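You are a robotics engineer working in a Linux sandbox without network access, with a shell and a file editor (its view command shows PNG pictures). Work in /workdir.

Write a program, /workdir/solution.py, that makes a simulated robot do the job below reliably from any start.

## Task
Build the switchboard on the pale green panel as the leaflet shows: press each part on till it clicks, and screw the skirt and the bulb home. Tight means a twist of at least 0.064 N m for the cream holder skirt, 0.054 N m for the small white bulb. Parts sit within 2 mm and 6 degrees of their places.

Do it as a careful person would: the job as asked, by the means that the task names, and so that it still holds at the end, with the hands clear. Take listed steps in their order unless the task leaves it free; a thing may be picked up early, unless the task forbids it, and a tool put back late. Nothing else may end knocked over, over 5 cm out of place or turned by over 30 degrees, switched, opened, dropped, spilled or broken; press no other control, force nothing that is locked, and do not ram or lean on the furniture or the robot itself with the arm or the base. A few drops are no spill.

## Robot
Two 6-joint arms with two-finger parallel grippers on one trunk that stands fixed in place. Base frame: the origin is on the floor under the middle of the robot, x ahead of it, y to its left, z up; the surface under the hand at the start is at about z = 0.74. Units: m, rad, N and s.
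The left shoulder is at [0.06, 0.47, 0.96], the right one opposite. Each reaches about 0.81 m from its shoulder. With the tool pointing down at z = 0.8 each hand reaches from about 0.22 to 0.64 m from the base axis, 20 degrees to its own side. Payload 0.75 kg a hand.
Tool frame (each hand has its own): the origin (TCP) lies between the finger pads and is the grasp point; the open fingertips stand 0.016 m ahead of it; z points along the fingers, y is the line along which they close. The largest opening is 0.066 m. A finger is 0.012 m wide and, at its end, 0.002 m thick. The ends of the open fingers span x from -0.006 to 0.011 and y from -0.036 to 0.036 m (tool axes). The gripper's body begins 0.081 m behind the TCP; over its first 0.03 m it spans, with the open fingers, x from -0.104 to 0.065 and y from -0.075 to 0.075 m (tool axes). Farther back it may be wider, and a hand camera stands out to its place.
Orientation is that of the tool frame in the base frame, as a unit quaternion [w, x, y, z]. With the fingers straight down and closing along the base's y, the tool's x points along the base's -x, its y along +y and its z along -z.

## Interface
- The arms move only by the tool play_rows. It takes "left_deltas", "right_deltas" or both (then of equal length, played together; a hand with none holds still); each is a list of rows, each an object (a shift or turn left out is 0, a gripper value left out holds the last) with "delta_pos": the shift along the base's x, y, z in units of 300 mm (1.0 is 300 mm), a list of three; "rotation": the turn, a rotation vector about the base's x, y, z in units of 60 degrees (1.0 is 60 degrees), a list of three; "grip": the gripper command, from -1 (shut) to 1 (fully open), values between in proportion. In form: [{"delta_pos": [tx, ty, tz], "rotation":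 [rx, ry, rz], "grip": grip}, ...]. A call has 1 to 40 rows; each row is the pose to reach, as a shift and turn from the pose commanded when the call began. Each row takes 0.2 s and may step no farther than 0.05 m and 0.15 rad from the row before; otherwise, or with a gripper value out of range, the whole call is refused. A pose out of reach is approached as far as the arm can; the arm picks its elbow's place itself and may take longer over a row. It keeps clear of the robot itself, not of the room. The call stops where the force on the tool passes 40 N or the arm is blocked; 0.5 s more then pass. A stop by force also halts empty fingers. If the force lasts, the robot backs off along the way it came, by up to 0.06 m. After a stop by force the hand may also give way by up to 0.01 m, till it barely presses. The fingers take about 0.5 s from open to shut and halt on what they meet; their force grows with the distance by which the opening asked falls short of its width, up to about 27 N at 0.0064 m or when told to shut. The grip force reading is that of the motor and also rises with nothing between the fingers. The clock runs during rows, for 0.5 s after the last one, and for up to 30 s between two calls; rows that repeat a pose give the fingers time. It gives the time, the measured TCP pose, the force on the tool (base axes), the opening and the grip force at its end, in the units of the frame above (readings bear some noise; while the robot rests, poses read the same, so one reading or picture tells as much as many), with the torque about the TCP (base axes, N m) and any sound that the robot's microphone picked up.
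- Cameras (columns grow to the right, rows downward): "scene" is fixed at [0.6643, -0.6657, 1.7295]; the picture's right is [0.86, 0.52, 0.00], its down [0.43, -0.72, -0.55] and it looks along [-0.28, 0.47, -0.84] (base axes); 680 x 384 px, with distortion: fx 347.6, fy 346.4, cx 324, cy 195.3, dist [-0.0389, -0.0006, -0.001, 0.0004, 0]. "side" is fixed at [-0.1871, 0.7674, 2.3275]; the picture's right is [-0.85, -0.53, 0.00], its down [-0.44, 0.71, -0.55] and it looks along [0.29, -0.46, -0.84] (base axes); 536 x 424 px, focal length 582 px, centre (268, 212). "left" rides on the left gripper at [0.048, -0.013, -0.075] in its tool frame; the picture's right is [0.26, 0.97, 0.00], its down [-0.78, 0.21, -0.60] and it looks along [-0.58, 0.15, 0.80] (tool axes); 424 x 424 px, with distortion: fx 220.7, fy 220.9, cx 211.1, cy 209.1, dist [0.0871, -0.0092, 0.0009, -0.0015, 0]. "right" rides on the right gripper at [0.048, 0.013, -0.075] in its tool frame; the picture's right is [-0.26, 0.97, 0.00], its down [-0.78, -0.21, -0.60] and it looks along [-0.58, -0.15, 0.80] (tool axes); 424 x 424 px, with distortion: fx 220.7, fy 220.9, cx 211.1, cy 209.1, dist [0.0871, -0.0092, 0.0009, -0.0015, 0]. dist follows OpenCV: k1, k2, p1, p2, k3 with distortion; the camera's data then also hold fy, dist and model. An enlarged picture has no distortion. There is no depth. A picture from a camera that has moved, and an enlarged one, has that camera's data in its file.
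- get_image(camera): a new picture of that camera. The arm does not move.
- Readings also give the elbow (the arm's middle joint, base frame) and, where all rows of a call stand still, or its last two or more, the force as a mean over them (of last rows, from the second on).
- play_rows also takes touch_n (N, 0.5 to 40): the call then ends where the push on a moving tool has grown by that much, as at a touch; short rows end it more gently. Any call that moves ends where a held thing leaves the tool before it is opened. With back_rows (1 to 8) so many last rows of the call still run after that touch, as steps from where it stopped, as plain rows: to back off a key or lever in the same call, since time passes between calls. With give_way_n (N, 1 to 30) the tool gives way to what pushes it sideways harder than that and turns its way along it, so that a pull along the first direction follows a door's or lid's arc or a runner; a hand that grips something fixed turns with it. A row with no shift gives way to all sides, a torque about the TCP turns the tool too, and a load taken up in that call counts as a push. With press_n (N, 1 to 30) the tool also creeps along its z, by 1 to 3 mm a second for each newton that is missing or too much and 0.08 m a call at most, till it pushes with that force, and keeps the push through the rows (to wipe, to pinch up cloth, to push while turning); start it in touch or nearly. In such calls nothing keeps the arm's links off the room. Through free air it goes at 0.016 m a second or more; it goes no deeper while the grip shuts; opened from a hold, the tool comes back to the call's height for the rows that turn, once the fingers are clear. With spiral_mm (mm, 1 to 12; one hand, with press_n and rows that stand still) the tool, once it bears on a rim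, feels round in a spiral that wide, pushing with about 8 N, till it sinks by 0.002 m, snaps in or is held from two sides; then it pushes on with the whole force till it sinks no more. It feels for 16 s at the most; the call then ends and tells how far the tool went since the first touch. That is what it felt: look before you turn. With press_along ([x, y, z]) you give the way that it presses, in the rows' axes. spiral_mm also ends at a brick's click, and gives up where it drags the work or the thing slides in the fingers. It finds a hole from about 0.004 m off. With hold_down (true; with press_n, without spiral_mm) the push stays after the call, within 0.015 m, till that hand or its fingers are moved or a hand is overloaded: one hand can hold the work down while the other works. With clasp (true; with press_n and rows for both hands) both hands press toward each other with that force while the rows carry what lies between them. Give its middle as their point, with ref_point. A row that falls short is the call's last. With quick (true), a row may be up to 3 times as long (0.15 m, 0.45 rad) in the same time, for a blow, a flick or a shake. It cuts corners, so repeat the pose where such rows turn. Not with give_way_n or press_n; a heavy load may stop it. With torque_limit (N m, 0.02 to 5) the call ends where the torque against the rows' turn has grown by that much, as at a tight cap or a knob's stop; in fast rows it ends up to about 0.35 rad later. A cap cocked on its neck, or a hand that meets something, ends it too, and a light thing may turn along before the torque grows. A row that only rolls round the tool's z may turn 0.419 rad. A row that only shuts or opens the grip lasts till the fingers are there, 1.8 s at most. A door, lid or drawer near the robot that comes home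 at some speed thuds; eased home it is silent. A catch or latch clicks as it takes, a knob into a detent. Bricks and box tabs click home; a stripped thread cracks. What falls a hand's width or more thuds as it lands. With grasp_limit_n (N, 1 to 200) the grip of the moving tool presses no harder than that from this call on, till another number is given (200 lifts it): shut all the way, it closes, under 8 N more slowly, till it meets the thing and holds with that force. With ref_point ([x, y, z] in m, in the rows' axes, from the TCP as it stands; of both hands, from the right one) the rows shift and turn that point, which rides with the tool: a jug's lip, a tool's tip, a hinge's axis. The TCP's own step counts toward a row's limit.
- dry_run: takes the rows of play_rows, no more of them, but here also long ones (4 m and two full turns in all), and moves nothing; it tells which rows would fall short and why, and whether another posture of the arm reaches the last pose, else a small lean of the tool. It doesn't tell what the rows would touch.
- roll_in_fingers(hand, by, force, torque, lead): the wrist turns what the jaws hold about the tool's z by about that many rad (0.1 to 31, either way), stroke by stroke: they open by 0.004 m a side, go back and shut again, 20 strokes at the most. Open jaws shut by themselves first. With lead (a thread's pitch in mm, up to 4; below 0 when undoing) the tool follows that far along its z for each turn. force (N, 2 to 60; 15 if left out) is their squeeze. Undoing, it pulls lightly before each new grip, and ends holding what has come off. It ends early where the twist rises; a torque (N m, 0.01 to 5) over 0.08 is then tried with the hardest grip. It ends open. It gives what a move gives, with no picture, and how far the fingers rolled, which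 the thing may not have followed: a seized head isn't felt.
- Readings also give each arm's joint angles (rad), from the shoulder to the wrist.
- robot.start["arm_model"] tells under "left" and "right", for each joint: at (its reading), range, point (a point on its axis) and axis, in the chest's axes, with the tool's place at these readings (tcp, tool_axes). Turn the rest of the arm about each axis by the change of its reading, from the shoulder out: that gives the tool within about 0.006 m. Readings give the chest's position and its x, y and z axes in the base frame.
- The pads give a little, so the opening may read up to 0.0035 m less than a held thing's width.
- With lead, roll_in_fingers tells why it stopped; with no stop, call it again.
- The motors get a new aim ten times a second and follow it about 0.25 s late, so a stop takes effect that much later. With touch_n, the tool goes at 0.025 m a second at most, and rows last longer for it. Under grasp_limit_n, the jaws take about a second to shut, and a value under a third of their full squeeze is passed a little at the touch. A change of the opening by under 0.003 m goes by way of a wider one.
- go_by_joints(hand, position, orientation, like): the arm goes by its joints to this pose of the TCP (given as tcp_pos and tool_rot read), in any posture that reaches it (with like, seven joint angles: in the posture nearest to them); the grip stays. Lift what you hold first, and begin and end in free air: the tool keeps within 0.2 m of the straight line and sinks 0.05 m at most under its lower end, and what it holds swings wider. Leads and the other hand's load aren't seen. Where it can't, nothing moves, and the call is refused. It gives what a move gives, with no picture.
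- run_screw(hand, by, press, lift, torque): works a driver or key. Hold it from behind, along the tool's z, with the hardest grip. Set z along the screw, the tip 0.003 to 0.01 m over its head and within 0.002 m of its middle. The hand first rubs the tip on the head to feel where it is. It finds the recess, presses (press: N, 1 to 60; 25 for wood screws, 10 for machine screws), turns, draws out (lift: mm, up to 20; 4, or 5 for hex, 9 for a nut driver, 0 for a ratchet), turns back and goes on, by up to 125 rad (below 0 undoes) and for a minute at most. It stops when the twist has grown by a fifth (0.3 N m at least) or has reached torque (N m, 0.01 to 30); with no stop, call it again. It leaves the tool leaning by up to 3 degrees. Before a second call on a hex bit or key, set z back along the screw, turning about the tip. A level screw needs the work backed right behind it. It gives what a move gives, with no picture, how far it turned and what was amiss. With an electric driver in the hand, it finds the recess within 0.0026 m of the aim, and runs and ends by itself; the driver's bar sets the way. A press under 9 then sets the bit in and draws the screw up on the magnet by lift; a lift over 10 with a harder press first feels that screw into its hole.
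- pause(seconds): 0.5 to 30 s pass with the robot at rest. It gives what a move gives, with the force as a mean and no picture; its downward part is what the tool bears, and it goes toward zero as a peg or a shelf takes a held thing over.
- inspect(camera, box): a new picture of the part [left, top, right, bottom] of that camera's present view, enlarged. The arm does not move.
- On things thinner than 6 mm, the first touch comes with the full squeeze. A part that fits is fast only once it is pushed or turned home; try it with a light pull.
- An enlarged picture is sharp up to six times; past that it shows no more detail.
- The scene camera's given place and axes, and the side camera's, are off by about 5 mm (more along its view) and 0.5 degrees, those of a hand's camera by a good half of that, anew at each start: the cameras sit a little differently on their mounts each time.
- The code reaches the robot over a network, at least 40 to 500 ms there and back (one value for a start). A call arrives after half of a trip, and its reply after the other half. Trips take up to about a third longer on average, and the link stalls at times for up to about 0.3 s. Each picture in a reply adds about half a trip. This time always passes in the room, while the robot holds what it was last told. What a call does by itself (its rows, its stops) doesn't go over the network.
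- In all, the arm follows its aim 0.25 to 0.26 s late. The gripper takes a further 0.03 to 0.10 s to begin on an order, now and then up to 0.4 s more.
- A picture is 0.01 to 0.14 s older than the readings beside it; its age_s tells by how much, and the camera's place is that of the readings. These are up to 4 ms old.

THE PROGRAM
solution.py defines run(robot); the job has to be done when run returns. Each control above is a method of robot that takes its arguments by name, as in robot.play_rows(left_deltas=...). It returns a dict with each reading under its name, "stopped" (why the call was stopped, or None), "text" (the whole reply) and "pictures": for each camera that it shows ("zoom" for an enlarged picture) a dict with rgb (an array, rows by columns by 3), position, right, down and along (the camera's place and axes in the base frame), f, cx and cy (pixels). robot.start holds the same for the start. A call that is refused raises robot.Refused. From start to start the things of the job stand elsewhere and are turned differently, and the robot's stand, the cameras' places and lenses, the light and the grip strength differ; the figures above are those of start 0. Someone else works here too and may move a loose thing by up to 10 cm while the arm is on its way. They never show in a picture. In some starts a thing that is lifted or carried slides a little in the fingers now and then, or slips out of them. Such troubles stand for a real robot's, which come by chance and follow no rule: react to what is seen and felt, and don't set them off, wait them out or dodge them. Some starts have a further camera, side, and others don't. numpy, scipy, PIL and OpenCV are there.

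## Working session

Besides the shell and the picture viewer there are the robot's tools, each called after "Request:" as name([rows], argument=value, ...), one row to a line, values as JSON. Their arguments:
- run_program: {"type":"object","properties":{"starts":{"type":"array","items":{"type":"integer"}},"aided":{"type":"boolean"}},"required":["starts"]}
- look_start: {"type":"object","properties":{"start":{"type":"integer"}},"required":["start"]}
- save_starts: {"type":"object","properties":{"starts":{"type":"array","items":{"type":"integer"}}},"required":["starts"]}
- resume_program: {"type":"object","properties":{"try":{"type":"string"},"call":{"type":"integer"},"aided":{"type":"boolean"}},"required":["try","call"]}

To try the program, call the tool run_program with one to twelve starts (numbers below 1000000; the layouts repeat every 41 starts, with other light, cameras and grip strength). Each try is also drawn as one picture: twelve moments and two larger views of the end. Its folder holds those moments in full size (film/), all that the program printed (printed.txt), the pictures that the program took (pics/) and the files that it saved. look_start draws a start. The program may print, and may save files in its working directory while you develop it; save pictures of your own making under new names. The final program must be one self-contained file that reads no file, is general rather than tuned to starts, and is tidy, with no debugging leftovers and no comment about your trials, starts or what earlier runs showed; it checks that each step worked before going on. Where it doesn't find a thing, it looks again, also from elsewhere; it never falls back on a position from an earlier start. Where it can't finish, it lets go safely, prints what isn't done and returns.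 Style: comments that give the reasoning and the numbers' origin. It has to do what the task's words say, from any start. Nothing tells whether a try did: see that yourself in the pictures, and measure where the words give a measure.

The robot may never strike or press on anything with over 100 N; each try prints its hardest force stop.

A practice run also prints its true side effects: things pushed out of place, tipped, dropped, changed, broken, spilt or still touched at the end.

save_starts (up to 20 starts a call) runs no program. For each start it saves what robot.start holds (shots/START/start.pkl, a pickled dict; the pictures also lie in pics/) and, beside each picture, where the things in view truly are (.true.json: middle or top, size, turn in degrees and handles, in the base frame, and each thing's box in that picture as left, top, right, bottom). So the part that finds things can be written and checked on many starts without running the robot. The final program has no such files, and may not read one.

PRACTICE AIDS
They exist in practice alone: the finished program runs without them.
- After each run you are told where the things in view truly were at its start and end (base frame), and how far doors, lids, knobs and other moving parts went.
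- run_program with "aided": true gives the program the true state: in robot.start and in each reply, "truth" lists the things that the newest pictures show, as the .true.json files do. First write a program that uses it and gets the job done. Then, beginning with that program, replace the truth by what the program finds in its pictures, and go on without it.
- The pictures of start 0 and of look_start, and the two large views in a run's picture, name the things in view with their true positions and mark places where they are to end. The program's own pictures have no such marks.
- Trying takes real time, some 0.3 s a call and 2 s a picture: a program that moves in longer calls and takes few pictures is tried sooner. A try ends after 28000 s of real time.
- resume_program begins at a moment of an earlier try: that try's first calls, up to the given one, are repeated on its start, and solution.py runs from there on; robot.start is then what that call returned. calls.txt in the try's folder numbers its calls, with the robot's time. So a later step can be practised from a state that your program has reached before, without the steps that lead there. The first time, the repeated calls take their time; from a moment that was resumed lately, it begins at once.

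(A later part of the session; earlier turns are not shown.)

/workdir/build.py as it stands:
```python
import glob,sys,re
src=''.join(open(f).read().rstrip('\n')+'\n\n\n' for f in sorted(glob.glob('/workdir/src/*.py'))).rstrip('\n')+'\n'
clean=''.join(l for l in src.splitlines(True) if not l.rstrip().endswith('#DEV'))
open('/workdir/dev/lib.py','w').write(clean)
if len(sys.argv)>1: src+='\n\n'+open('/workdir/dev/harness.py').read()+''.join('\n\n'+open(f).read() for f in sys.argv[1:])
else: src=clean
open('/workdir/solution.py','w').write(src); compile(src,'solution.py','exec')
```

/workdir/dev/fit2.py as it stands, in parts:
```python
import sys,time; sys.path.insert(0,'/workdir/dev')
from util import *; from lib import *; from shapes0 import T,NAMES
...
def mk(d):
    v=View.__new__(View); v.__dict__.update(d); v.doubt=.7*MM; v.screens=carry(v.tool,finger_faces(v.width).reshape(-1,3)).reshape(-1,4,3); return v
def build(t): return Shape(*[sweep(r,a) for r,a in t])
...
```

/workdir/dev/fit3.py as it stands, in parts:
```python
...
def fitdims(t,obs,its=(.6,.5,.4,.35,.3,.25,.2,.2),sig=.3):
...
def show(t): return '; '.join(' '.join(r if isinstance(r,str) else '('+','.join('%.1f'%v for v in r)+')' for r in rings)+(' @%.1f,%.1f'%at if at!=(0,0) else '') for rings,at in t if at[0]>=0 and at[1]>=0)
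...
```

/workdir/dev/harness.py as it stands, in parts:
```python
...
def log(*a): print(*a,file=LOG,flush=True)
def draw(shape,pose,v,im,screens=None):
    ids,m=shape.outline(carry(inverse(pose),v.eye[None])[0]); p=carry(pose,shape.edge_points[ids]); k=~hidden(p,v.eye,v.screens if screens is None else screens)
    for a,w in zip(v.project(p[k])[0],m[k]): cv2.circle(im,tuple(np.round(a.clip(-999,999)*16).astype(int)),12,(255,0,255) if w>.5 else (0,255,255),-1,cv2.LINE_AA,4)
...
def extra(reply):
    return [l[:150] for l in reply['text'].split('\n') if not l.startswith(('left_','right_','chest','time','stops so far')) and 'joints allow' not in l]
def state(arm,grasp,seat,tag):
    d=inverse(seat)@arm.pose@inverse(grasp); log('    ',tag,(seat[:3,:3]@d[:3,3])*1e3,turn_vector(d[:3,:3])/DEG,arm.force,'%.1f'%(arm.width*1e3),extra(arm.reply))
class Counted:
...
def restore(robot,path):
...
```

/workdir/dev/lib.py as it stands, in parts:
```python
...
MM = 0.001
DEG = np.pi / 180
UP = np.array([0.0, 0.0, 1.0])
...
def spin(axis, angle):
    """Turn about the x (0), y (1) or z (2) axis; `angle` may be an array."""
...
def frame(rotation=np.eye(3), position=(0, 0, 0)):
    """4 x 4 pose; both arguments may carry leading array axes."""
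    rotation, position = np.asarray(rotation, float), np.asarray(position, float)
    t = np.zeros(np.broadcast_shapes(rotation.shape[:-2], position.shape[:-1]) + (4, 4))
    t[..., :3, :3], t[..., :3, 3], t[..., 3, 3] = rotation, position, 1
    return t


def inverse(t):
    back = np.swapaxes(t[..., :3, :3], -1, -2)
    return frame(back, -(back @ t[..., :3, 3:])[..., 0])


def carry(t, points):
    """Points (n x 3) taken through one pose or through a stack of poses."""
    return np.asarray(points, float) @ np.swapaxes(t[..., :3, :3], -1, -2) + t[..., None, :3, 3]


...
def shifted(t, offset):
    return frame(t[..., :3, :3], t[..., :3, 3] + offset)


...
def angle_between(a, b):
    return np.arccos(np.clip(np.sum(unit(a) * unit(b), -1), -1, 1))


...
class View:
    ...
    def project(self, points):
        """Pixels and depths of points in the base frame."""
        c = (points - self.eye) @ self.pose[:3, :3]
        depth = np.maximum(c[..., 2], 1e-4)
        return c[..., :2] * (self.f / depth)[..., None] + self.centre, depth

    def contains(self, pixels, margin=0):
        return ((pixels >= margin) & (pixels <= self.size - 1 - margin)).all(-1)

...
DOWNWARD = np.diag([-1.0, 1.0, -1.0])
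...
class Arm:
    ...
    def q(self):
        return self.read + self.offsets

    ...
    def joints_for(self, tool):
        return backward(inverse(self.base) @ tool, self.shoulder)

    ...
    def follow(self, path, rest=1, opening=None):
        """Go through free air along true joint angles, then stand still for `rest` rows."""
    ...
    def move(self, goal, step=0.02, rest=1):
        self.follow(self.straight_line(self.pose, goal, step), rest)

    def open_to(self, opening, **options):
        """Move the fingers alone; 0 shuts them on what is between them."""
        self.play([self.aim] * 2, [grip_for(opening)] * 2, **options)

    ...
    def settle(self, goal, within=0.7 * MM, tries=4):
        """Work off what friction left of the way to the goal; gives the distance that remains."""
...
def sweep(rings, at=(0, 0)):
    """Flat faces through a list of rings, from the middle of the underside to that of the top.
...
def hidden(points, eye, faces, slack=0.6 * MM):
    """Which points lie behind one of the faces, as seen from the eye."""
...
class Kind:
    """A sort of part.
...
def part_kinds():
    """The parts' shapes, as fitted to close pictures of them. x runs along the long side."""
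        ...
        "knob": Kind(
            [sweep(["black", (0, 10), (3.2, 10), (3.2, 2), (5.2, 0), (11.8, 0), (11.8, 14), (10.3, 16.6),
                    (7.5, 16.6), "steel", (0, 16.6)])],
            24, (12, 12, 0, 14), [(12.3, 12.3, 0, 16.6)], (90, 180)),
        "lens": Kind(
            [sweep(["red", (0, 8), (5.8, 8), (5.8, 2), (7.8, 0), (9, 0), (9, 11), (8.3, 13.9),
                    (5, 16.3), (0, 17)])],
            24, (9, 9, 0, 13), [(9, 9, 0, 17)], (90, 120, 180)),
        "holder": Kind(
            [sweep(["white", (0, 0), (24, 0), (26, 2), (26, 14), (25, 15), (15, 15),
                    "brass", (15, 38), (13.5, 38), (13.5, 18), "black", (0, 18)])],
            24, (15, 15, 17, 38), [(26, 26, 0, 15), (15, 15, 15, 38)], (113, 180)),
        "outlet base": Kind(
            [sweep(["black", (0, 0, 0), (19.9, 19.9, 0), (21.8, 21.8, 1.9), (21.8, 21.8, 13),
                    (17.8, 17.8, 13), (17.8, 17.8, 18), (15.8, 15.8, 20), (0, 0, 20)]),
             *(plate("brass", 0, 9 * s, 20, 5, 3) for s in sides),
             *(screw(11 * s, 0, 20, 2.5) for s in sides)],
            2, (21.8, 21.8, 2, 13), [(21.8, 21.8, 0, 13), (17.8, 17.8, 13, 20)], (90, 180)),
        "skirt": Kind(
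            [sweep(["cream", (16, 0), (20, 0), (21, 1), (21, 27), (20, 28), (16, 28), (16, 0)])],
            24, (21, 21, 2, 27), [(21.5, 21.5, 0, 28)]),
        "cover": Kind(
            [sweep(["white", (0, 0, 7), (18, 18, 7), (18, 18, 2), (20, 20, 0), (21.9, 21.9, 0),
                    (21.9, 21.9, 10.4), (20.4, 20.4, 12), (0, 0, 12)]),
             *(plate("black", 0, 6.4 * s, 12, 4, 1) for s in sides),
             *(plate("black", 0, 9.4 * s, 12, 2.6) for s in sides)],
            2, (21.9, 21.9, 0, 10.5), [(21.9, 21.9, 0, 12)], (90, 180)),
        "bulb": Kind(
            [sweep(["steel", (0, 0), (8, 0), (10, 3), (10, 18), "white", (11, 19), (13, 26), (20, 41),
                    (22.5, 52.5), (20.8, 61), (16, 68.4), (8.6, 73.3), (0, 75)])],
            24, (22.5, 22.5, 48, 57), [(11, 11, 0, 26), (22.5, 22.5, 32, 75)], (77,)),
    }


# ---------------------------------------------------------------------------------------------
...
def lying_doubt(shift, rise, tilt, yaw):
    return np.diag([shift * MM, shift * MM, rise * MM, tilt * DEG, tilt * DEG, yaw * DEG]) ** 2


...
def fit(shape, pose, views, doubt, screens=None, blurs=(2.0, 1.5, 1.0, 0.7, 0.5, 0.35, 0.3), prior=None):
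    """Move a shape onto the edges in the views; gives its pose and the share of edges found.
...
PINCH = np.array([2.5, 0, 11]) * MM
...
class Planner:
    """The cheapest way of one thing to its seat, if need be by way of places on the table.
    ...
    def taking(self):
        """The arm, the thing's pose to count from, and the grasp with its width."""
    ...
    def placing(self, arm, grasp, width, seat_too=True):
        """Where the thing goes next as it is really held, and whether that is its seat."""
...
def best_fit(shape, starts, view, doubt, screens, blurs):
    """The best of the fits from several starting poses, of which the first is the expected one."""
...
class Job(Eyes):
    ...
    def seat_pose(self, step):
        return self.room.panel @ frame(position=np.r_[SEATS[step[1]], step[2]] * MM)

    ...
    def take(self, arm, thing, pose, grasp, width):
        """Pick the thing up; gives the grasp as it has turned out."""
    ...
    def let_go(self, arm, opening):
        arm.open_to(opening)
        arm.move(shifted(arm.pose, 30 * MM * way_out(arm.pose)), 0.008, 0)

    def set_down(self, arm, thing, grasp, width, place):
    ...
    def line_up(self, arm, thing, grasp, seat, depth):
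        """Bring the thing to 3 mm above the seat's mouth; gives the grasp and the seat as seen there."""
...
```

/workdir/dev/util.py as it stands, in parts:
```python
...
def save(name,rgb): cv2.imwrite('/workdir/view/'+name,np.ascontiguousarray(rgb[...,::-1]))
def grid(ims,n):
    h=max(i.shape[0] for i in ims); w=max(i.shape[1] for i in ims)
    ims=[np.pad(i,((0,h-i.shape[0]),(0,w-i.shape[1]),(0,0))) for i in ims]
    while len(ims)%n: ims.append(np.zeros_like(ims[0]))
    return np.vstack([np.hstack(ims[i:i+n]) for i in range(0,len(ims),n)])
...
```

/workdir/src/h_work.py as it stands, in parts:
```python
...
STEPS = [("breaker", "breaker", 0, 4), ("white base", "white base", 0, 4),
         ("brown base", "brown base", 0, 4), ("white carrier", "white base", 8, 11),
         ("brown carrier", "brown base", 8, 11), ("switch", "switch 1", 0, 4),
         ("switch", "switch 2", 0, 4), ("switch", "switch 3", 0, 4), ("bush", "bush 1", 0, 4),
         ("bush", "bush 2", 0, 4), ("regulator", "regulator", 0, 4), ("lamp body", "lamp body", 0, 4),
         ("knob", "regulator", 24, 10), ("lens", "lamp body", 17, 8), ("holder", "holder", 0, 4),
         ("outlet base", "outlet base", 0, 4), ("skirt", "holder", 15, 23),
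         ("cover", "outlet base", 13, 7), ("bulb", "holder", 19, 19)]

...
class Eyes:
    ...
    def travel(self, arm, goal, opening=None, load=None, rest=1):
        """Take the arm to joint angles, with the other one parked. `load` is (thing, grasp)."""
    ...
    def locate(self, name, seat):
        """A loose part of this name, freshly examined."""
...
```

View /workdir/view/a.png

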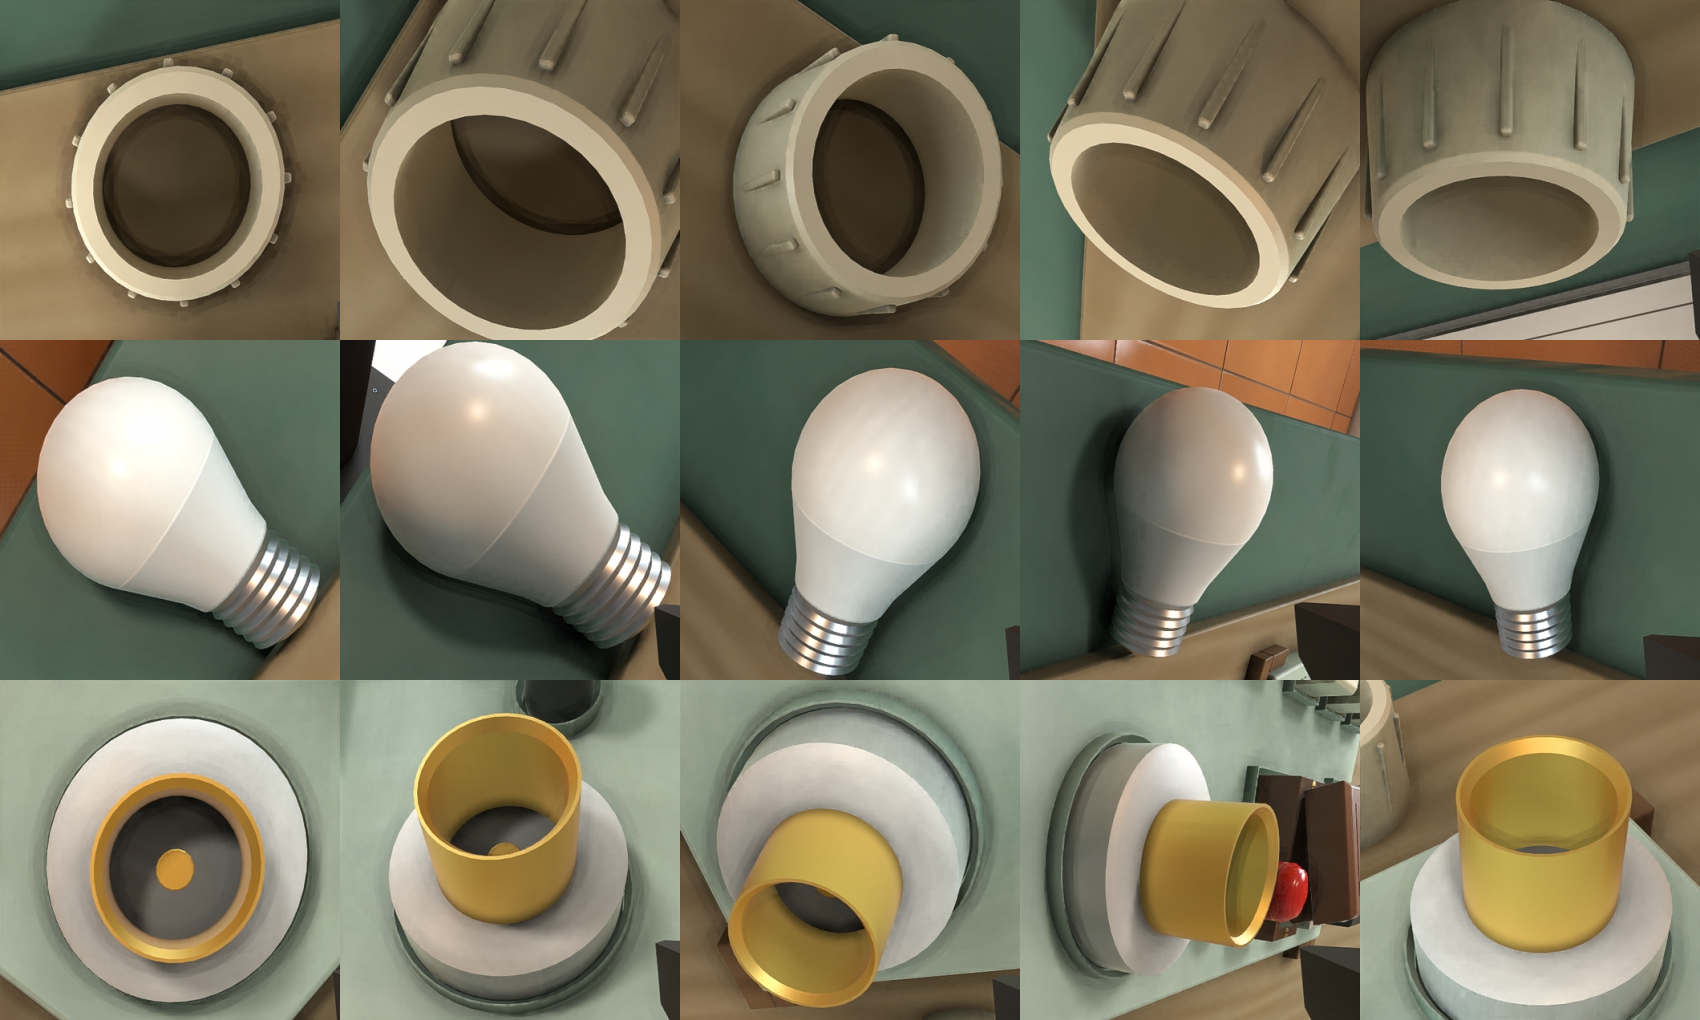

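```bash
cd /workdir && cat > dev/fit6.py <<'EOF'
from fit3 import *
D=pickle.load(open('runs/014_start0/close.pkl','rb')); ims=[]
TT={'skirt':[(['cream',(17.5,0),(22,0),(20.1,27),(19,28),(15.5,28),(15.6,2),(17.5,0)],(0,0))],
'holder':[(['white',(0,0),(24.5,0),(26.4,2),(26.4,14),(15,14),'brass',(15,38),(14.3,38),(12.4,36),(12.4,16),'black',(3.6,16),'brass',(0,16)],(0,0))],
'bulb':[(['steel',(0,0),(9.5,0),(12,2.5),(12,19),'white',(12.8,19),(14.5,27),(20.3,41),(22.4,48),(22.7,54),(20.8,62),(16,68.4),(8.6,73.3),(0,75)],(0,0))]}
for n,p,vs in D:
    vs=[mk(v) for v in vs]; s=build(TT[n])
    for v in vs: v.doubt=.6*MM
    rng=np.random.default_rng(0)
    p=max((fit(s,shifted(p,rng.normal(size=3)*[3,3,1]*MM),vs,lying_doubt(8,1,1 if n!='bulb' else 6,10),blurs=(5,4,3,3,2,2,1.5,1,.7)) for _ in range(8)),key=lambda e:e[1])[0]
    obs=[[vs,p]]; t=TT[n]
    for sig,its in ((1.5,(1.2,1,.8,.6,.5,.4)),(.5,(.4,.3,.25,.2,.2))): t,sh=fitdims(t,obs,its,sig)
    s=build(t); p=obs[0][1]; print(n,sh,show(t),'z',p[2,3],'tilt',angle_between(p[:3,2],UP)/DEG,'low',carry(p,s.corners)[:,2].min(),[np.round(np.linalg.norm(v.shift)*1e3,1) for v in vs])
    ims+=[draw(s,shifted(p,v.shift),v,340) for v in vs[1:]]
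save('a.png',grid(ims,4))
EOF
python3 dev/fit6.py
```

```text
skirt [0.86] cream (17.3,0.0) (22.8,0.0) (20.9,24.1) (19.0,25.0) (16.5,25.0) (16.5,2.6) (17.3,0.0) z 0.749614608171381 tilt 0.12283595125057592 low 0.7495658033713294 [np.float64(0.2), np.float64(0.3), np.float64(0.4), np.float64(0.3), np.float64(0.2)]
bulb [0.79] steel (0.0,0.0) (10.0,0.0) (12.8,2.1) (12.8,20.6) white (13.1,20.6) (14.7,27.3) (20.1,41.3) (22.3,47.9) (22.5,54.9) (20.2,62.1) (15.4,68.5) (8.6,72.8) (0.0,74.6) z 0.7514774451430005 tilt 78.89811451939481 low 0.7386921646797102 [np.float64(0.4), np.float64(0.4), np.float64(0.3), np.float64(0.2), np.float64(0.2)]
holder [0.67] white (0.0,0.0) (24.5,0.0) (27.1,1.6) (27.1,14.0) (15.7,14.0) brass (15.7,38.2) (15.4,38.2) (13.7,36.1) (13.7,16.0) black (4.0,16.0) brass (0.0,16.0) z 0.7639747034901454 tilt 0.20400105355163498 low 0.7638873001947574 [np.float64(0.3), np.float64(0.3), np.float64(0.4), np.float64(0.4), np.float64(0.6)]
```

View /workdir/view/a.png

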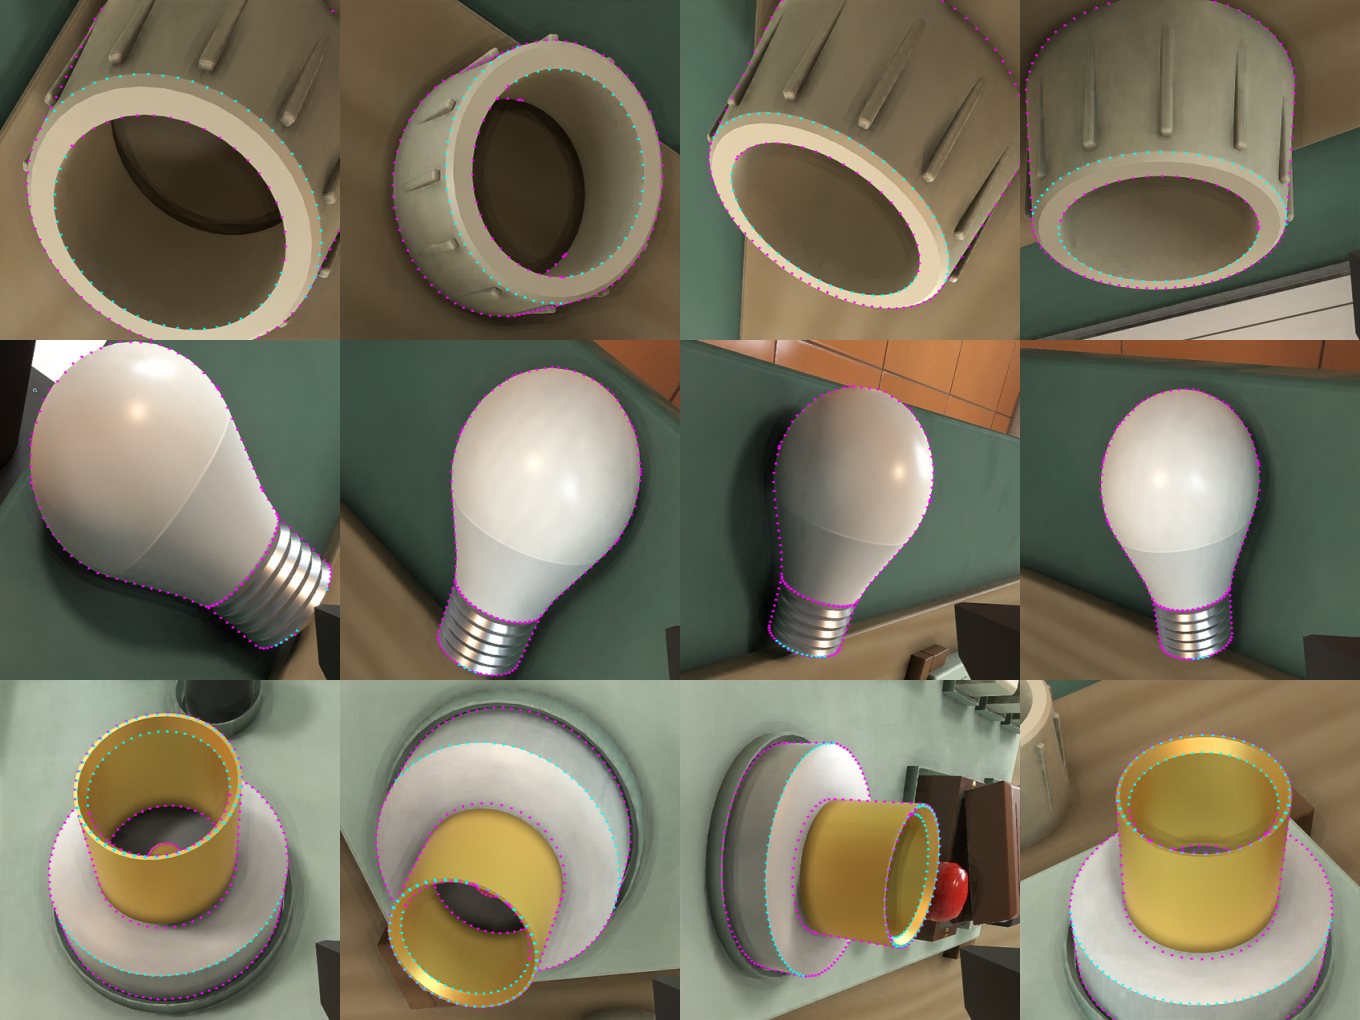

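```bash
cd /workdir && python3 - <<'EOF'
s=open('src/d_table.py').read()
a=s.index('        "holder": Kind('); b=s.index('        "outlet base"')
s=s[:a]+'''        "holder": Kind(
            [sweep(["white", (0, 0), (25, 0), (27, 2), (27, 14), (13.8, 14), "brass", (15.7, 16), (15.7, 38.2),
                    (15.4, 38.2), (13.6, 36.1), (13.6, 16), "black", (4, 16), "brass", (0, 16)])],
            24, (15.7, 15.7, 18, 36), [(27, 27, 0, 14), (15.7, 15.7, 14, 38.2)], (113, 180)),
'''+s[b:]
a=s.index('        "skirt": Kind('); b=s.index('        "cover"')
s=s[:a]+'''        "skirt": Kind(
            [sweep(["cream", (18.5, 0), (22.8, 0), (20.9, 24.1), (20, 25), (16.5, 25), (16.5, 2), (18.5, 0)])],
            24, (22, 22, 5, 20), [(22.4, 22.4, 0, 25)], (94, 180)),
'''+s[b:]
a=s.index('        "bulb": Kind(')
s=s[:a]+'''        "bulb": Kind(
            [sweep(["steel", (0, 0), (10, 0), (12.8, 2.1), (12.8, 20.6), "white", (14.7, 27.3), (20.1, 41.3),
                    (22.1, 47.9), (22.4, 54.9), (20.2, 62.1), (15.4, 68.5), (8.6, 72.8), (0, 74.6)])],
            24, (22.5, 22.5, 46, 54.5), [(13, 13, 0, 26), (18, 18, 26, 36), (22.5, 22.5, 36, 64),
                                         (18, 18, 64, 74.6)], (79,)),
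    }
'''
open('src/d_table.py','w').write(s)
s=open('src/h_work.py').read()
s=s.replace('("skirt", "holder", 15, 23)','("skirt", "holder", 14, 24)').replace('("bulb", "holder", 19, 19)','("bulb", "holder", 16, 22)')
open('src/h_work.py','w').write(s)
EOF
cat > dev/m_screw.py <<'EOF'
def run(robot):
    robot=Counted(robot); job=restore(robot,'/workdir/runs/013_start0/state_end.pkl'); room=job.room
    for step in (STEPS[16],STEPS[18]):
        name,depth=step[0],step[3]*MM; log('=====',step)
        for _ in range(4):
            thing=job.locate(name,job.seat_pose(step)); pl=Planner(job.arms,room,thing,job.seat_pose(step),job.rng)
            a,pose,grasp,w=pl.taking(); grasp=job.take(a,thing,pose,grasp,w); goal,fin=pl.placing(a,grasp,w)
            if fin: break
            job.set_down(a,thing,grasp,w,goal)
        grasp,seat=job.line_up(a,thing,grasp,goal,depth); tool=seat@grasp
        for z in np.arange(step[3]+2,-3,-2):
            a.follow([a.joints_for(shifted(tool,z*MM*UP))],rest=0); state(a,grasp,seat,'z%d'%z); h=(inverse(seat)@a.pose@inverse(grasp))[2,3]*1e3
            if h-z>4: break
        thing.pose=a.pose@inverse(grasp); thing.seated=True; job.let_go(a,w+8*MM)
        def look(tag):
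            v=a.look(carry(thing.pose,thing.kind.shape.corners),1.5); p,sh=best_fit(thing.kind.shape,shifted(thing.pose,np.array([0,-3,3,-6])[:,None]*MM*UP),v,lying_doubt(2,4,4,1),v.screens,(3,2,1.5,1,.7,.5,.35)); show(tag,v,[(thing.kind.shape,p)],'%.2f'%sh,(p-seat)[:3,3]*1e3,'tilt %.1f'%(angle_between(p[:3,2],UP)/DEG)); return p
        thing.pose=look('set'); c=carry(thing.pose,[[0,0,.014 if name=='skirt' else .052]])[0]; c[:2]=seat[:2,3]
        T0=frame(DOWNWARD,c-DOWNWARD@PINCH); q=a.joints_for(T0); A=frame(position=c)
        def at(ang,dz=0): return shifted(A@frame(spin(2,ang))@inverse(A)@T0,dz*UP)
        a0=q[5]+1.3; log('J6 at 0',q[5],a.joints_for(at(a0))[5],a.joints_for(at(a0-2.6))[5])
        job.travel(a,a.joints_for(at(a0,.035)),w+10*MM); a.move(at(a0,.015)); a.move(at(a0),.005); a.settle(at(a0)); dz=0; total=0; done=False
        for stroke in range(7):
            a.open_to(0,grasp_limit_n=12); z0=a.pose[2,3]; log(' stroke',stroke,'w %.1f'%(a.width*1e3),a.squeeze,a.torque,a.force)
            for k in range(1,6):
                angs=a0-.52*(k-1)-np.arange(1,5)*.13; a.follow(list(a.joints_for(np.array([at(x,dz-.003) for x in angs]))),rest=0); total+=.52
                log('   %4.0f'%(total/DEG),'z %.1f'%((a.pose[2,3]-T0[2,3])*1e3),(a.pose-at(angs[-1]))[:2,3]*1e3,'lag6 %.2f'%((a.aim[5]-a.read[5])/DEG),'lag4 %.2f'%((a.aim[3]-a.read[3])/DEG),a.torque,a.force,'%.1f'%(a.width*1e3),extra(a.reply))
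                if abs(a.torque[2])>.3 or 'crack' in a.reply['text']: done=True; break
            dz=a.pose[2,3]-T0[2,3]; a.open_to(w+10*MM); look('turned')
            if done: break
            a.follow(list(a.joints_for(np.array([at(x,dz) for x in np.linspace(angs[-1],a0,21)[1:]])))); a.settle(at(a0,dz))
        job.let_go(a,w+10*MM); thing.pose=look('end'); a.open_to(w+14*MM,grasp_limit_n=200)
EOF
python3 build.py dev/m_screw.py
```

```text
(no output)
```

Request:
resume_program(try="013_start0", call=715)

```text
start 0: the program ran to its end; ended at 1747 s after 281 calls; force stops 0; side effects: none; picture: runs/015_start0/film.png
truly, at the start (base frame, m): black circuit breaker middle [0.453, 0.325, 0.761], turned 171.0 degrees; white fuse base middle [0.517, 0.093, 0.758], turned 111.0 degrees; white fuse carrier middle [0.558, 0.234, 0.762], turned 137.0 degrees; brown fuse base middle [0.626, 0.149, 0.755], turned 118.0 degrees; brown fuse carrier middle [0.521, 0.173, 0.762], turned 170.0 degrees; cream light switch middle [0.618, -0.129, 0.758], turned 110.0 degrees; cream light switch middle [0.323, 0.069, 0.761], turned -112.0 degrees; cream light switch middle [0.43, 0.037, 0.761], turned 161.0 degrees; rubber cable bush middle [0.292, 0.309, 0.748], turned 177.0 degrees; rubber cable bush middle [0.385, 0.263, 0.748], turned 73.0 degrees; pilot lamp body middle [0.637, 0.074, 0.752], turned -161.0 degrees; red lamp lens middle [0.42, 0.266, 0.748], turned -18.0 degrees; grey fan regulator middle [0.301, -0.304, 0.763], turned -82.0 degrees; black regulator knob middle [0.497, -0.379, 0.757], turned -52.0 degrees; outlet contact base middle [0.369, -0.514, 0.759], turned -109.0 degrees; white outlet cover middle [0.498, -0.55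, 0.755], turned -111.0 degrees
truly, at the end (base frame, m): black circuit breaker middle [0.489, -0.074, 0.785], turned 89.0 degrees; white fuse base middle [0.489, -0.122, 0.773], turned 90.0 degrees; white fuse carrier middle [0.49, -0.122, 0.784], turned 90.0 degrees; brown fuse base middle [0.489, -0.166, 0.773], turned -90.0 degrees; brown fuse carrier middle [0.487, -0.166, 0.79], turned -90.0 degrees; cream light switch middle [0.411, -0.108, 0.775], turned 91.0 degrees; cream light switch middle [0.411, -0.146, 0.775], turned 90.0 degrees; cream light switch middle [0.411, -0.07, 0.775], turned 91.0 degrees; red lamp lens middle [0.497, -0.201, 0.789], turned -152.0 degrees; grey fan regulator middle [0.405, -0.199, 0.78], turned -90.0 degrees; black regulator knob middle [0.406, -0.199, 0.794], turned -3.0 degrees; outlet contact base middle [0.405, -0.268, 0.773], turned 89.0 degrees; white outlet cover middle [0.499, -0.55, 0.755], turned -111.0 degrees; lamp holder base middle [0.49, -0.26, 0.782], turned 25.0 degrees; cream holder skirt middle [0.49, -0.26, 0.792], turned 127.0 degrees; small white bulb middle [0.49, -0.26, 0.818], turned -137.0 degrees
```

```bash
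cd /workdir; cat runs/015*/log.txt | cut -c1-200; tail -5 runs/015*/printed.txt
```

```text
===== ('skirt', 'holder', 14, 24)
    001_see skirt 0 q0.69 (580 -244)
    002_see
  plan right total 0.3 take 0.2 pinch [0.  0.  9.5] lean in part 0 0.0 w 44
    003_lying share 0.81 purity 0.20 [-0.1  -0.39  0.17]
  at [0.27 0.3  0.6 ] [-4.3 -1.3  2.6]
    004_held share 0.71 w 43.3 [-1.67  0.8   0.21] [ 0.65  0.45 -0.13]
    005_held share 0.62 w 43.3 [-0.04 -0.    0.05] [-0.    0.08 -0.08]
    006_panel share 0.62 [ 0.72 -0.96  0.72] [-0.32 -0.14 -0.21]
    007_held share 0.66 w 43.3 [-0.01  0.    0.03] [-0.1   0.16  0.22]
    008_panel share 0.63 [ 0.81 -0.95  0.92] [-0.2  -0.24 -0.18]
     z26 [ 0.6   0.94 27.66] [ 0.05 -0.05  0.12] [10.7  4.3  0.6] 43.3 []
     z24 [ 0.85  1.24 24.57] [ 0.15 -0.02  0.1 ] [2.3 3.6 4.8] 43.3 []
     z22 [ 0.53  0.88 22.85] [ 0.04 -0.07  0.1 ] [2.5 1.6 6.5] 43.3 []
     z20 [ 0.94  0.96 20.75] [ 0.04 -0.07  0.09] [3.6 2.6 5.7] 43.3 []
     z18 [ 1.09  0.96 18.56] [ 0.15 -0.04  0.07] [4.6 2.  7.1] 43.3 []
     z16 [ 1.    1.04 16.46] [ 0.15 -0.05  0.17] [4.5 2.2 4.9] 43.3 []
     z14 [ 1.01  0.92 15.16] [ 0.14 -0.05  0.16] [3.8 0.6 5.6] 43.3 []
     z12 [ 0.82  0.99 13.06] [ 0.14 -0.05 -0.1 ] [4.2 1.5 5.1] 43.3 []
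     z10 [0.29 0.64 9.65] [-0.01  0.01 -0.22] [-2.1  0.   5.6] 43.3 []
     z8 [0.23 0.42 8.14] [-0.16  0.07 -0.23] [-2.7 -1.2  4.9] 43.3 []
     z6 [0.63 0.39 7.64] [ 0.03 -0.11  0.13] [4.8 2.6 8.3] 43.3 []
     z4 [0.84 0.11 6.56] [ 0.28 -0.14  0.11] [ 0.  -0.6 11.1] 43.3 []
     z2 [0.94 0.11 6.56] [ 0.28 -0.14 -0.14] [-15.5  -9.1  10. ] 43.3 []
    009_set 0.63 [0.6  0.99 6.41] tilt 0.5
J6 at 0 0.45863735947986284 -1.2927785980231556 1.2973130340777907
 stroke 0 w 42.9 10.6 [-0.21  0.26  0.  ] [3.3 2.3 1.2]
     30 z 0.5 [0.02 0.96] lag6 0.75 lag4 -0.12 [ 0.08 -0.18  0.05] [-18.4  -8.6   8.5] 43.1 []
     60 z 0.1 [0.57 1.24] lag6 0.69 lag4 -0.12 [-0.12  0.21  0.09] [-11.6  -4.8   8.7] 42.7 []
     89 z -0.4 [0.84 0.9 ] lag6 0.68 lag4 -0.25 [-0.11  0.24 -0.02] [ 5.2  2.2 11. ] 42.7 []
    119 z -0.9 [0.81 0.65] lag6 0.62 lag4 0.04 [ 0.06 -0.2   0.04] [7.3 3.6 0. ] 42.8 []
    149 z -1.1 [0.52 0.04] lag6 0.35 lag4 0.19 [ 0.09 -0.22 -0.02] [3.6 1.3 0.1] 42.8 []
    010_turned 0.63 [0.33 1.19 5.47] tilt 0.6
 stroke 1 w 43.2 10.3 [-0.21  0.3   0.03] [ 0.7  0.3 -0.2]
    179 z -0.9 [-0.19  0.12] lag6 0.54 lag4 0.13 [ 0.1  -0.11  0.05] [-18.5  -9.3   9.3] 43.2 []
    209 z -1.4 [-0.04  0.83] lag6 0.36 lag4 0.07 [-0.08  0.24  0.06] [-11.   -4.9   8.2] 43.2 []
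    238 z -1.9 [0.33 0.98] lag6 0.41 lag4 -0.12 [-0.18  0.36  0.08] [ 4.8  2.3 12.7] 43.3 []
    268 z -2.5 [0.23 0.54] lag6 0.48 lag4 -0.03 [-0.05  0.01  0.05] [12.   7.2 -0.3] 43.2 []
    298 z -2.8 [0.32 0.73] lag6 0.24 lag4 0.09 [-0.14  0.15  0.05] [15.1  7.4 -0.8] 43.2 []
    011_turned 0.61 [0.57 1.36 4.39] tilt 0.7
 stroke 2 w 43.8 10.3 [-0.15  0.14  0.03] [13.1  8.1  0.5]
    328 z -3.8 [-0.24  0.8 ] lag6 0.60 lag4 -0.21 [-0.06  0.04  0.02] [-17.6  -8.1   8.2] 43.8 []
    358 z -4.3 [-0.4   0.91] lag6 0.67 lag4 -0.15 [-0.24  0.34  0.06] [-8.1 -3.7  8.3] 43.8 []
    387 z -4.5 [-0.46  1.06] lag6 0.49 lag4 -0.04 [-0.02 -0.09  0.06] [-10.8  -4.1   9.8] 43.8 []
    417 z -4.7 [-0.36  0.74] lag6 0.46 lag4 -0.07 [ 0.14 -0.04 -0.01] [ 8.1  5.4 -0.2] 43.8 []
    447 z -4.9 [-0.44  1.  ] lag6 0.66 lag4 -0.05 [ 0.04 -0.3   0.11] [ 4.7  3.7 -0.9] 43.8 []
    012_turned 0.60 [0.82 1.35 3.37] tilt 0.9
 stroke 3 w 44.4 10.7 [-0.04  0.01  0.02] [ 4.2  1.  -0.7]
    477 z -6.8 [-0.85 -0.42] lag6 0.64 lag4 0.06 [ 0.04 -0.25  0.09] [-18.8  -8.7   6.2] 43.7 []
    506 z -7.0 [-1.4  0.1] lag6 0.54 lag4 -0.16 [ 0.04 -0.22  0.05] [-16.5  -7.    5.9] 43.7 []
    536 z -7.2 [-1.66  0.66] lag6 0.58 lag4 -0.18 [-0.1   0.04  0.06] [-13.7  -5.1   7.2] 43.7 []
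    566 z -7.5 [-1.44  1.42] lag6 0.66 lag4 -0.34 [-0.05  0.31 -0.01] [11.3  8.7 -4.9] 43.7 []
    596 z -7.6 [-0.66  1.99] lag6 0.18 lag4 -0.26 [-0.04  0.21 -0.01] [12.8  8.  -3. ] 44.1 []
    013_turned 0.59 [0.87 1.44 2.6 ] tilt 1.3
 stroke 4 w 43.8 10.4 [-0.18  0.15 -0.03] [13.6  7.6 -0.1]
    626 z -7.3 [-0.14  0.42] lag6 0.47 lag4 -0.15 [-0.03  0.04  0.07] [-15.5  -6.8   8.9] 43.8 []
    655 z -7.5 [-0.28  0.36] lag6 0.66 lag4 -0.23 [-0.26  0.33  0.06] [-11.9  -4.9   8.5] 43.8 []
    685 z -8.3 [0.15 1.11] lag6 0.52 lag4 -0.17 [-0.12  0.01  0.09] [-12.3  -3.8   9.8] 43.8 []
    715 z -9.0 [0.48 0.98] lag6 0.86 lag4 -0.32 [-0.23  0.23  0.09] [14.6  9.2  0. ] 44.0 []
    745 z -8.9 [1.07 0.03] lag6 0.35 lag4 -0.03 [-0.28  0.32  0.09] [15.5  8.2 -1.1] 43.6 []
    014_turned 0.55 [0.71 1.51 1.35] tilt 1.1
 stroke 5 w 43.9 10.9 [-0.11 -0.06  0.01] [7.  3.8 0.6]
    775 z -9.6 [-0.31  0.43] lag6 1.23 lag4 -0.17 [ 0.14 -0.3   0.22] [-19.8  -8.6   8.9] 43.9 []
    804 z -9.9 [-0.68  0.76] lag6 1.12 lag4 -0.20 [-0.2   0.34  0.12] [-12.7  -6.5  10.2] 43.9 []
    834 z -10.5 [-0.44  1.1 ] lag6 1.08 lag4 -0.14 [-0.28  0.41  0.21] [ 2.5  2.6 13.5] 44.1 []
    864 z -10.8 [-0.53  1.58] lag6 0.60 lag4 -0.32 [ 0.07 -0.01  0.04] [ 6.6  4.7 -0.3] 43.7 []
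    894 z -10.9 [-0.31  1.53] lag6 0.94 lag4 -0.33 [-0.05 -0.04  0.08] [ 8.5  6.2 -0.3] 43.7 []
    015_turned 0.57 [0.97 1.66 1.47] tilt 1.2
 stroke 6 w 44.8 9.8 [-0.2   0.18  0.01] [13.9  7.7 -0.4]
    924 z -12.1 [-0.42  0.21] lag6 1.20 lag4 -0.04 [-0.1   0.18  0.18] [-15.4  -7.4  10.8] 44.8 []
    953 z -12.9 [-0.58  0.53] lag6 1.07 lag4 -0.21 [-0.23  0.33  0.14] [-12.4  -5.    9.7] 44.9 []
    983 z -13.3 [-0.32  0.96] lag6 0.61 lag4 -0.21 [-0.13  0.43  0.08] [ 4.2  3.7 12.2] 45.0 []
   1013 z -13.7 [-0.13  1.03] lag6 0.67 lag4 -0.17 [ 0.09 -0.04  0.05] [10.3  7.2 -0.5] 45.0 []
   1043 z -13.6 [0.09 1.  ] lag6 0.27 lag4 -0.08 [-0.06  0.34  0.01] [16.   8.5 -0.3] 45.0 []
    016_turned 0.48 [0.38 1.25 2.84] tilt 2.0
    017_end 0.47 [ 1.02  0.52 -1.87] tilt 5.3
===== ('bulb', 'holder', 16, 22)
    018_see bulb 79 q0.79 (277 -414)
    019_see
  plan right total 8.7 take 0.1 pinch [ 0.   0.  50.5] lean in part 90 1.0 w 45
    020_lying share 0.86 purity 0.51 [ 0.46  0.13 -0.54]
  at [-0.15  0.21 -0.46] [-2.1  0.4  4.3]
    021_held share 0.73 w 42.1 [-0.7   0.17 -0.26] [-0.03 -0.07  0.03]
  place: direct inf via 0.1 + 8.5 [ 0.44 -0.37  0.76] up 0.2
    022_held share 0.73 w 42.1 [-0.05  0.04 -0.1 ] [0.06 0.23 0.02]
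  down [-0.44  0.   -0.82] [-6.1 -1.4  7.1]
    023_see bulb 79 q0.71 (468 -392)
    024_see
  plan right total 1.5 take 0.8 pinch [ 0.   0.  50.5] lean in part 38 1.0 w 45
    025_lying share 0.80 purity -0.07 [ 0.28 -0.11  0.11]
  at [-0.6   0.13 -0.08] [-18.6   0.4   5.9]
    026_held share 0.73 w 42.1 [-1.79  0.29  1.01] [0.29 0.22 0.22]
    027_held share 0.77 w 42.1 [ 0.12 -0.02  0.08] [-0.11  0.12 -0.05]
    028_panel share 0.61 [1.53 0.72 0.55] [-0.07 -0.22  0.11]
    029_held share 0.76 w 42.1 [-0.11 -0.03  0.05] [-0.18 -0.3  -0.13]
    030_panel share 0.59 [1.32 0.72 0.53] [-0.15 -0.27 -0.  ]
     z24 [ 0.2  -1.15 20.65] [0.47 0.13 0.02] [-6.7 -6.1  3.1] 42.1 []
     z22 [ 1.07 -0.99 20.43] [ 0.11 -0.02 -0.04] [18.7 15.  -4.1] 42.1 []
     z20 [ 1.49 -0.59 20.52] [-0.13 -0.19 -0.22] [20.4 16.2 -4.2] 42.1 []
     z18 [ 1.37 -1.17 18.83] [-0.24  0.05 -0.36] [ 0.2 -0.9  4.5] 42.1 []
     z16 [ 0.66 -0.74 16.33] [-0.12  0.08  0.01] [5.3 3.8 4.3] 42.1 []
     z14 [-0.15 -0.74 13.64] [-0.04  0.15 -0.03] [-5.8 -5.1  3.9] 42.1 []
     z12 [ 0.06 -0.24 12.24] [0.16 0.15 0.07] [-21.6 -16.7   3. ] 42.1 []
     z10 [ 0.14 -0.21 12.24] [0.19 0.12 0.15] [-3.3 -0.9 -0.9] 42.1 []
     z8 [ 0.06 -0.1  10.64] [-0.04  0.26  0.21] [13.8 14.5 11.7] 42.1 []
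     z6 [ 0.2  -0.08 10.73] [-0.17  0.24  0.33] [-2.8  1.8 11.1] 42.1 []
    031_set 0.71 [ 0.81 -0.21 11.77] tilt 0.4
J6 at 0 0.4613535904021358 -1.2927780403626234 1.2973312922739322
 stroke 0 w 43.3 10.2 [ 0.05 -0.17  0.  ] [-14.3  -8.1   1. ]
     30 z -0.6 [0.53 0.55] lag6 0.81 lag4 -0.19 [-0.15  0.3   0.05] [-10.5  -4.8   5.8] 43.3 []
     60 z -0.9 [1.   0.24] lag6 0.99 lag4 -0.21 [-0.1   0.21  0.  ] [-8.3 -3.   4.1] 43.3 []
     89 z -1.4 [ 0.94 -0.89] lag6 0.92 lag4 -0.13 [-0.08 -0.01  0.03] [1.3 0.9 6.9] 43.3 []
    119 z -1.9 [ 0.61 -0.62] lag6 0.61 lag4 0.02 [-0.23  0.31  0.  ] [19.1  9.8 -2.3] 43.3 []
    149 z -2.3 [-0.08 -0.55] lag6 0.41 lag4 0.27 [ 0.01 -0.03  0.03] [12.9  5.3 -4. ] 43.3 []
    032_turned 0.77 [ 0.73 -1.17 10.78] tilt 0.9
 stroke 1 w 43.3 10.4 [-0.16  0.14 -0.01] [ 5.2  2.8 -0.8]
    179 z -1.2 [1.35 0.81] lag6 0.78 lag4 -0.14 [ 0.13 -0.31  0.04] [-15.9  -7.9   5.9] 43.3 []
    209 z -1.6 [1.49 0.24] lag6 0.68 lag4 -0.10 [-0.01 -0.03  0.01] [-10.3  -4.9   7.3] 43.3 []
    238 z -2.7 [1.32 0.48] lag6 0.41 lag4 0.15 [ 0.09 -0.05  0.02] [ 0.3  0.7 11.4] 43.3 []
    268 z -3.3 [ 1.32 -0.56] lag6 0.41 lag4 0.29 [ 0.01 -0.05  0.  ] [10.4  4.8  0.9] 43.3 []
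    298 z -3.7 [ 0.82 -0.47] lag6 0.23 lag4 0.36 [ 0.04 -0.12  0.02] [10.8  4.7  0.1] 43.3 []
    033_turned 0.82 [ 0.96 -1.15  9.47] tilt 1.4
 stroke 2 w 43.5 10.5 [ 0.06 -0.31 -0.01] [6.5 3.2 0.2]
    328 z -4.9 [-0.34  0.4 ] lag6 0.63 lag4 -0.12 [ 0.14 -0.22  0.04] [-17.   -8.2   6.7] 43.5 []
    358 z -5.0 [-0.01  0.43] lag6 0.60 lag4 -0.15 [-0.07  0.16  0.01] [-8.3 -3.5  7. ] 43.5 []
    387 z -5.3 [0.15 0.05] lag6 0.48 lag4 -0.09 [-0.07  0.06 -0.02] [ 1.1  1.6 11.1] 43.5 []
    417 z -5.9 [ 0.23 -0.16] lag6 0.54 lag4 0.09 [-0.21  0.3   0.02] [16.3  8.1 -0.1] 43.5 []
    447 z -6.3 [-0.46 -0.09] lag6 0.38 lag4 0.16 [-0.13  0.05  0.04] [14.3  8.4  0.6] 43.5 []
    034_turned 0.78 [-0.53 -0.23  7.82] tilt 1.1
 stroke 3 w 42.9 10.7 [-0.25  0.28 -0.03] [6.1 3.5 0.3]
    477 z -7.2 [0.17 0.18] lag6 0.46 lag4 -0.17 [-0.02  0.1   0.04] [-8.5 -4.5  6.8] 42.9 []
    506 z -7.4 [0.71 0.3 ] lag6 0.62 lag4 -0.12 [-0.03 -0.07  0.02] [-9.7 -4.5  6.7] 42.9 []
    536 z -8.3 [ 0.97 -0.18] lag6 0.47 lag4 -0.01 [-0.04  0.04 -0.02] [ 1.2  0.4 11.4] 42.7 []
    566 z -9.0 [-0.18  0.  ] lag6 0.21 lag4 0.37 [-0.17  0.32  0.  ] [18.1  8.3  0.5] 42.7 []
    596 z -9.2 [-0.03 -0.21] lag6 0.50 lag4 0.20 [-0.22  0.24  0.03] [18.   8.2  0.3] 42.7 []
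    035_turned 0.79 [ 0.67 -0.11  6.42] tilt 0.3
 stroke 4 w 42.8 10.5 [ 0.12 -0.33  0.03] [ 0.1  0.8 -0.8]
    626 z -9.1 [0.39 0.33] lag6 0.38 lag4 0.03 [ 0.17 -0.27  0.01] [-16.2  -7.2   7. ] 42.8 []
    655 z -9.7 [0.25 0.06] lag6 0.70 lag4 -0.01 [-0.1   0.22 -0.01] [-10.4  -4.5   9.2] 42.8 []
    685 z -10.2 [0.68 0.11] lag6 0.65 lag4 0.07 [-0.19  0.17  0.02] [-9.4 -5.1  9.9] 42.8 []
    715 z -10.9 [ 0.16 -0.34] lag6 0.29 lag4 0.38 [-0.04  0.05  0.02] [13.   5.2  0. ] 42.7 []
    745 z -11.1 [ 0.09 -0.43] lag6 0.60 lag4 0.14 [ 0.02 -0.26  0.08] [7.1 3.5 0.4] 42.7 []
    036_turned 0.80 [ 1.11 -0.61  5.  ] tilt 0.9
 stroke 5 w 42.5 10.0 [ 0.06 -0.31  0.03] [ 0.8  0.8 -0.7]
    775 z -11.9 [-0.53 -0.27] lag6 0.49 lag4 0.29 [ 0.15 -0.33  0.03] [-16.3  -8.2   5.1] 42.5 []
    804 z -12.0 [-0.37  0.03] lag6 0.32 lag4 0.23 [-0.22  0.39  0.05] [-4.9 -1.8  9.5] 42.5 []
    834 z -12.4 [0.35 0.28] lag6 0.16 lag4 0.36 [-0.2   0.4  -0.03] [4.4 2.6 9.8] 43.0 []
    864 z -13.4 [-0.13 -0.44] lag6 0.59 lag4 0.24 [-0.14  0.1   0.08] [12.3  7.2  0. ] 42.4 []
    894 z -13.8 [-0.33 -0.07] lag6 0.15 lag4 0.33 [-0.02 -0.16  0.05] [11.7  5.   0.4] 42.4 []
    037_turned 0.80 [ 1.48 -1.12  3.47] tilt 1.6
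 stroke 6 w 42.4 10.2 [-0.24  0.46  0.03] [3.8 2.3 1.6]
    924 z -14.3 [-0.01  0.21] lag6 0.70 lag4 0.10 [ 0.08 -0.25  0.15] [-18.3  -8.9   6.9] 42.4 []
    953 z -14.7 [-0.37  0.62] lag6 0.49 lag4 0.14 [0.03 0.02 0.12] [-11.8  -6.5   8.3] 42.1 []
    983 z -15.9 [-0.41  0.35] lag6 0.49 lag4 0.14 [ 0.16 -0.3   0.1 ] [-8.4 -3.7  8.5] 41.6 []
   1013 z -16.3 [0.17 0.14] lag6 0.72 lag4 0.20 [-0.17  0.1   0.11] [16.   8.6 -1.2] 41.6 []
   1043 z -16.3 [-0.21  0.23] lag6 0.52 lag4 0.04 [-0.09 -0.08  0.1 ] [12.9  6.9 -2.6] 41.6 []
    038_turned 0.81 [ 1.49 -0.99  3.25] tilt 1.8
    039_end 0.73 [1.08 1.48 3.  ] tilt 0.8
```

```bash
cd /workdir
ls runs/015_start0/film; python3 - <<'EOF'
import sys; sys.path.insert(0,'/workdir/dev')
from fit2 import *
K=part_kinds(); ims=[]
X=np.array([.489,-.165,.785])
for r in ('013','015'):
  for f in sorted(glob.glob('runs/%s_start0/v_*.pkl'%r)):
    if 'survey' in f or (r=='013' and f.split('v_')[1]<'066'): continue
    v=mk(pickle.load(open(f,'rb'))[0]); u,d=v.project(X)
    if v.contains(u,-20) and d<.3 and not hidden(X[None],v.eye,v.screens)[0] and 'held' not in f:
        h=.04*v.f/d; M=np.array([[100/h,0,100-u[0]*100/h],[0,100/h,100-u[1]*100/h]]); im=cv2.warpAffine(v.rgb,M,(200,200),flags=cv2.INTER_AREA); cv2.putText(im,r+' '+f.split('v_')[1][:-4],(2,12),0,.4,(255,255,0)); ims.append(im)
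save('a.png',grid(ims[:40],8)); print(len(ims))
EOF
```

```text
00_1282s.png
01_1350s.png
02_1350s.png
03_1423s.png
04_1423s.png
05_1501s.png
06_1501s.png
07_1582s.png
08_1582s.png
09_1665s.png
10_1665s.png
11_1747s.png
5
```

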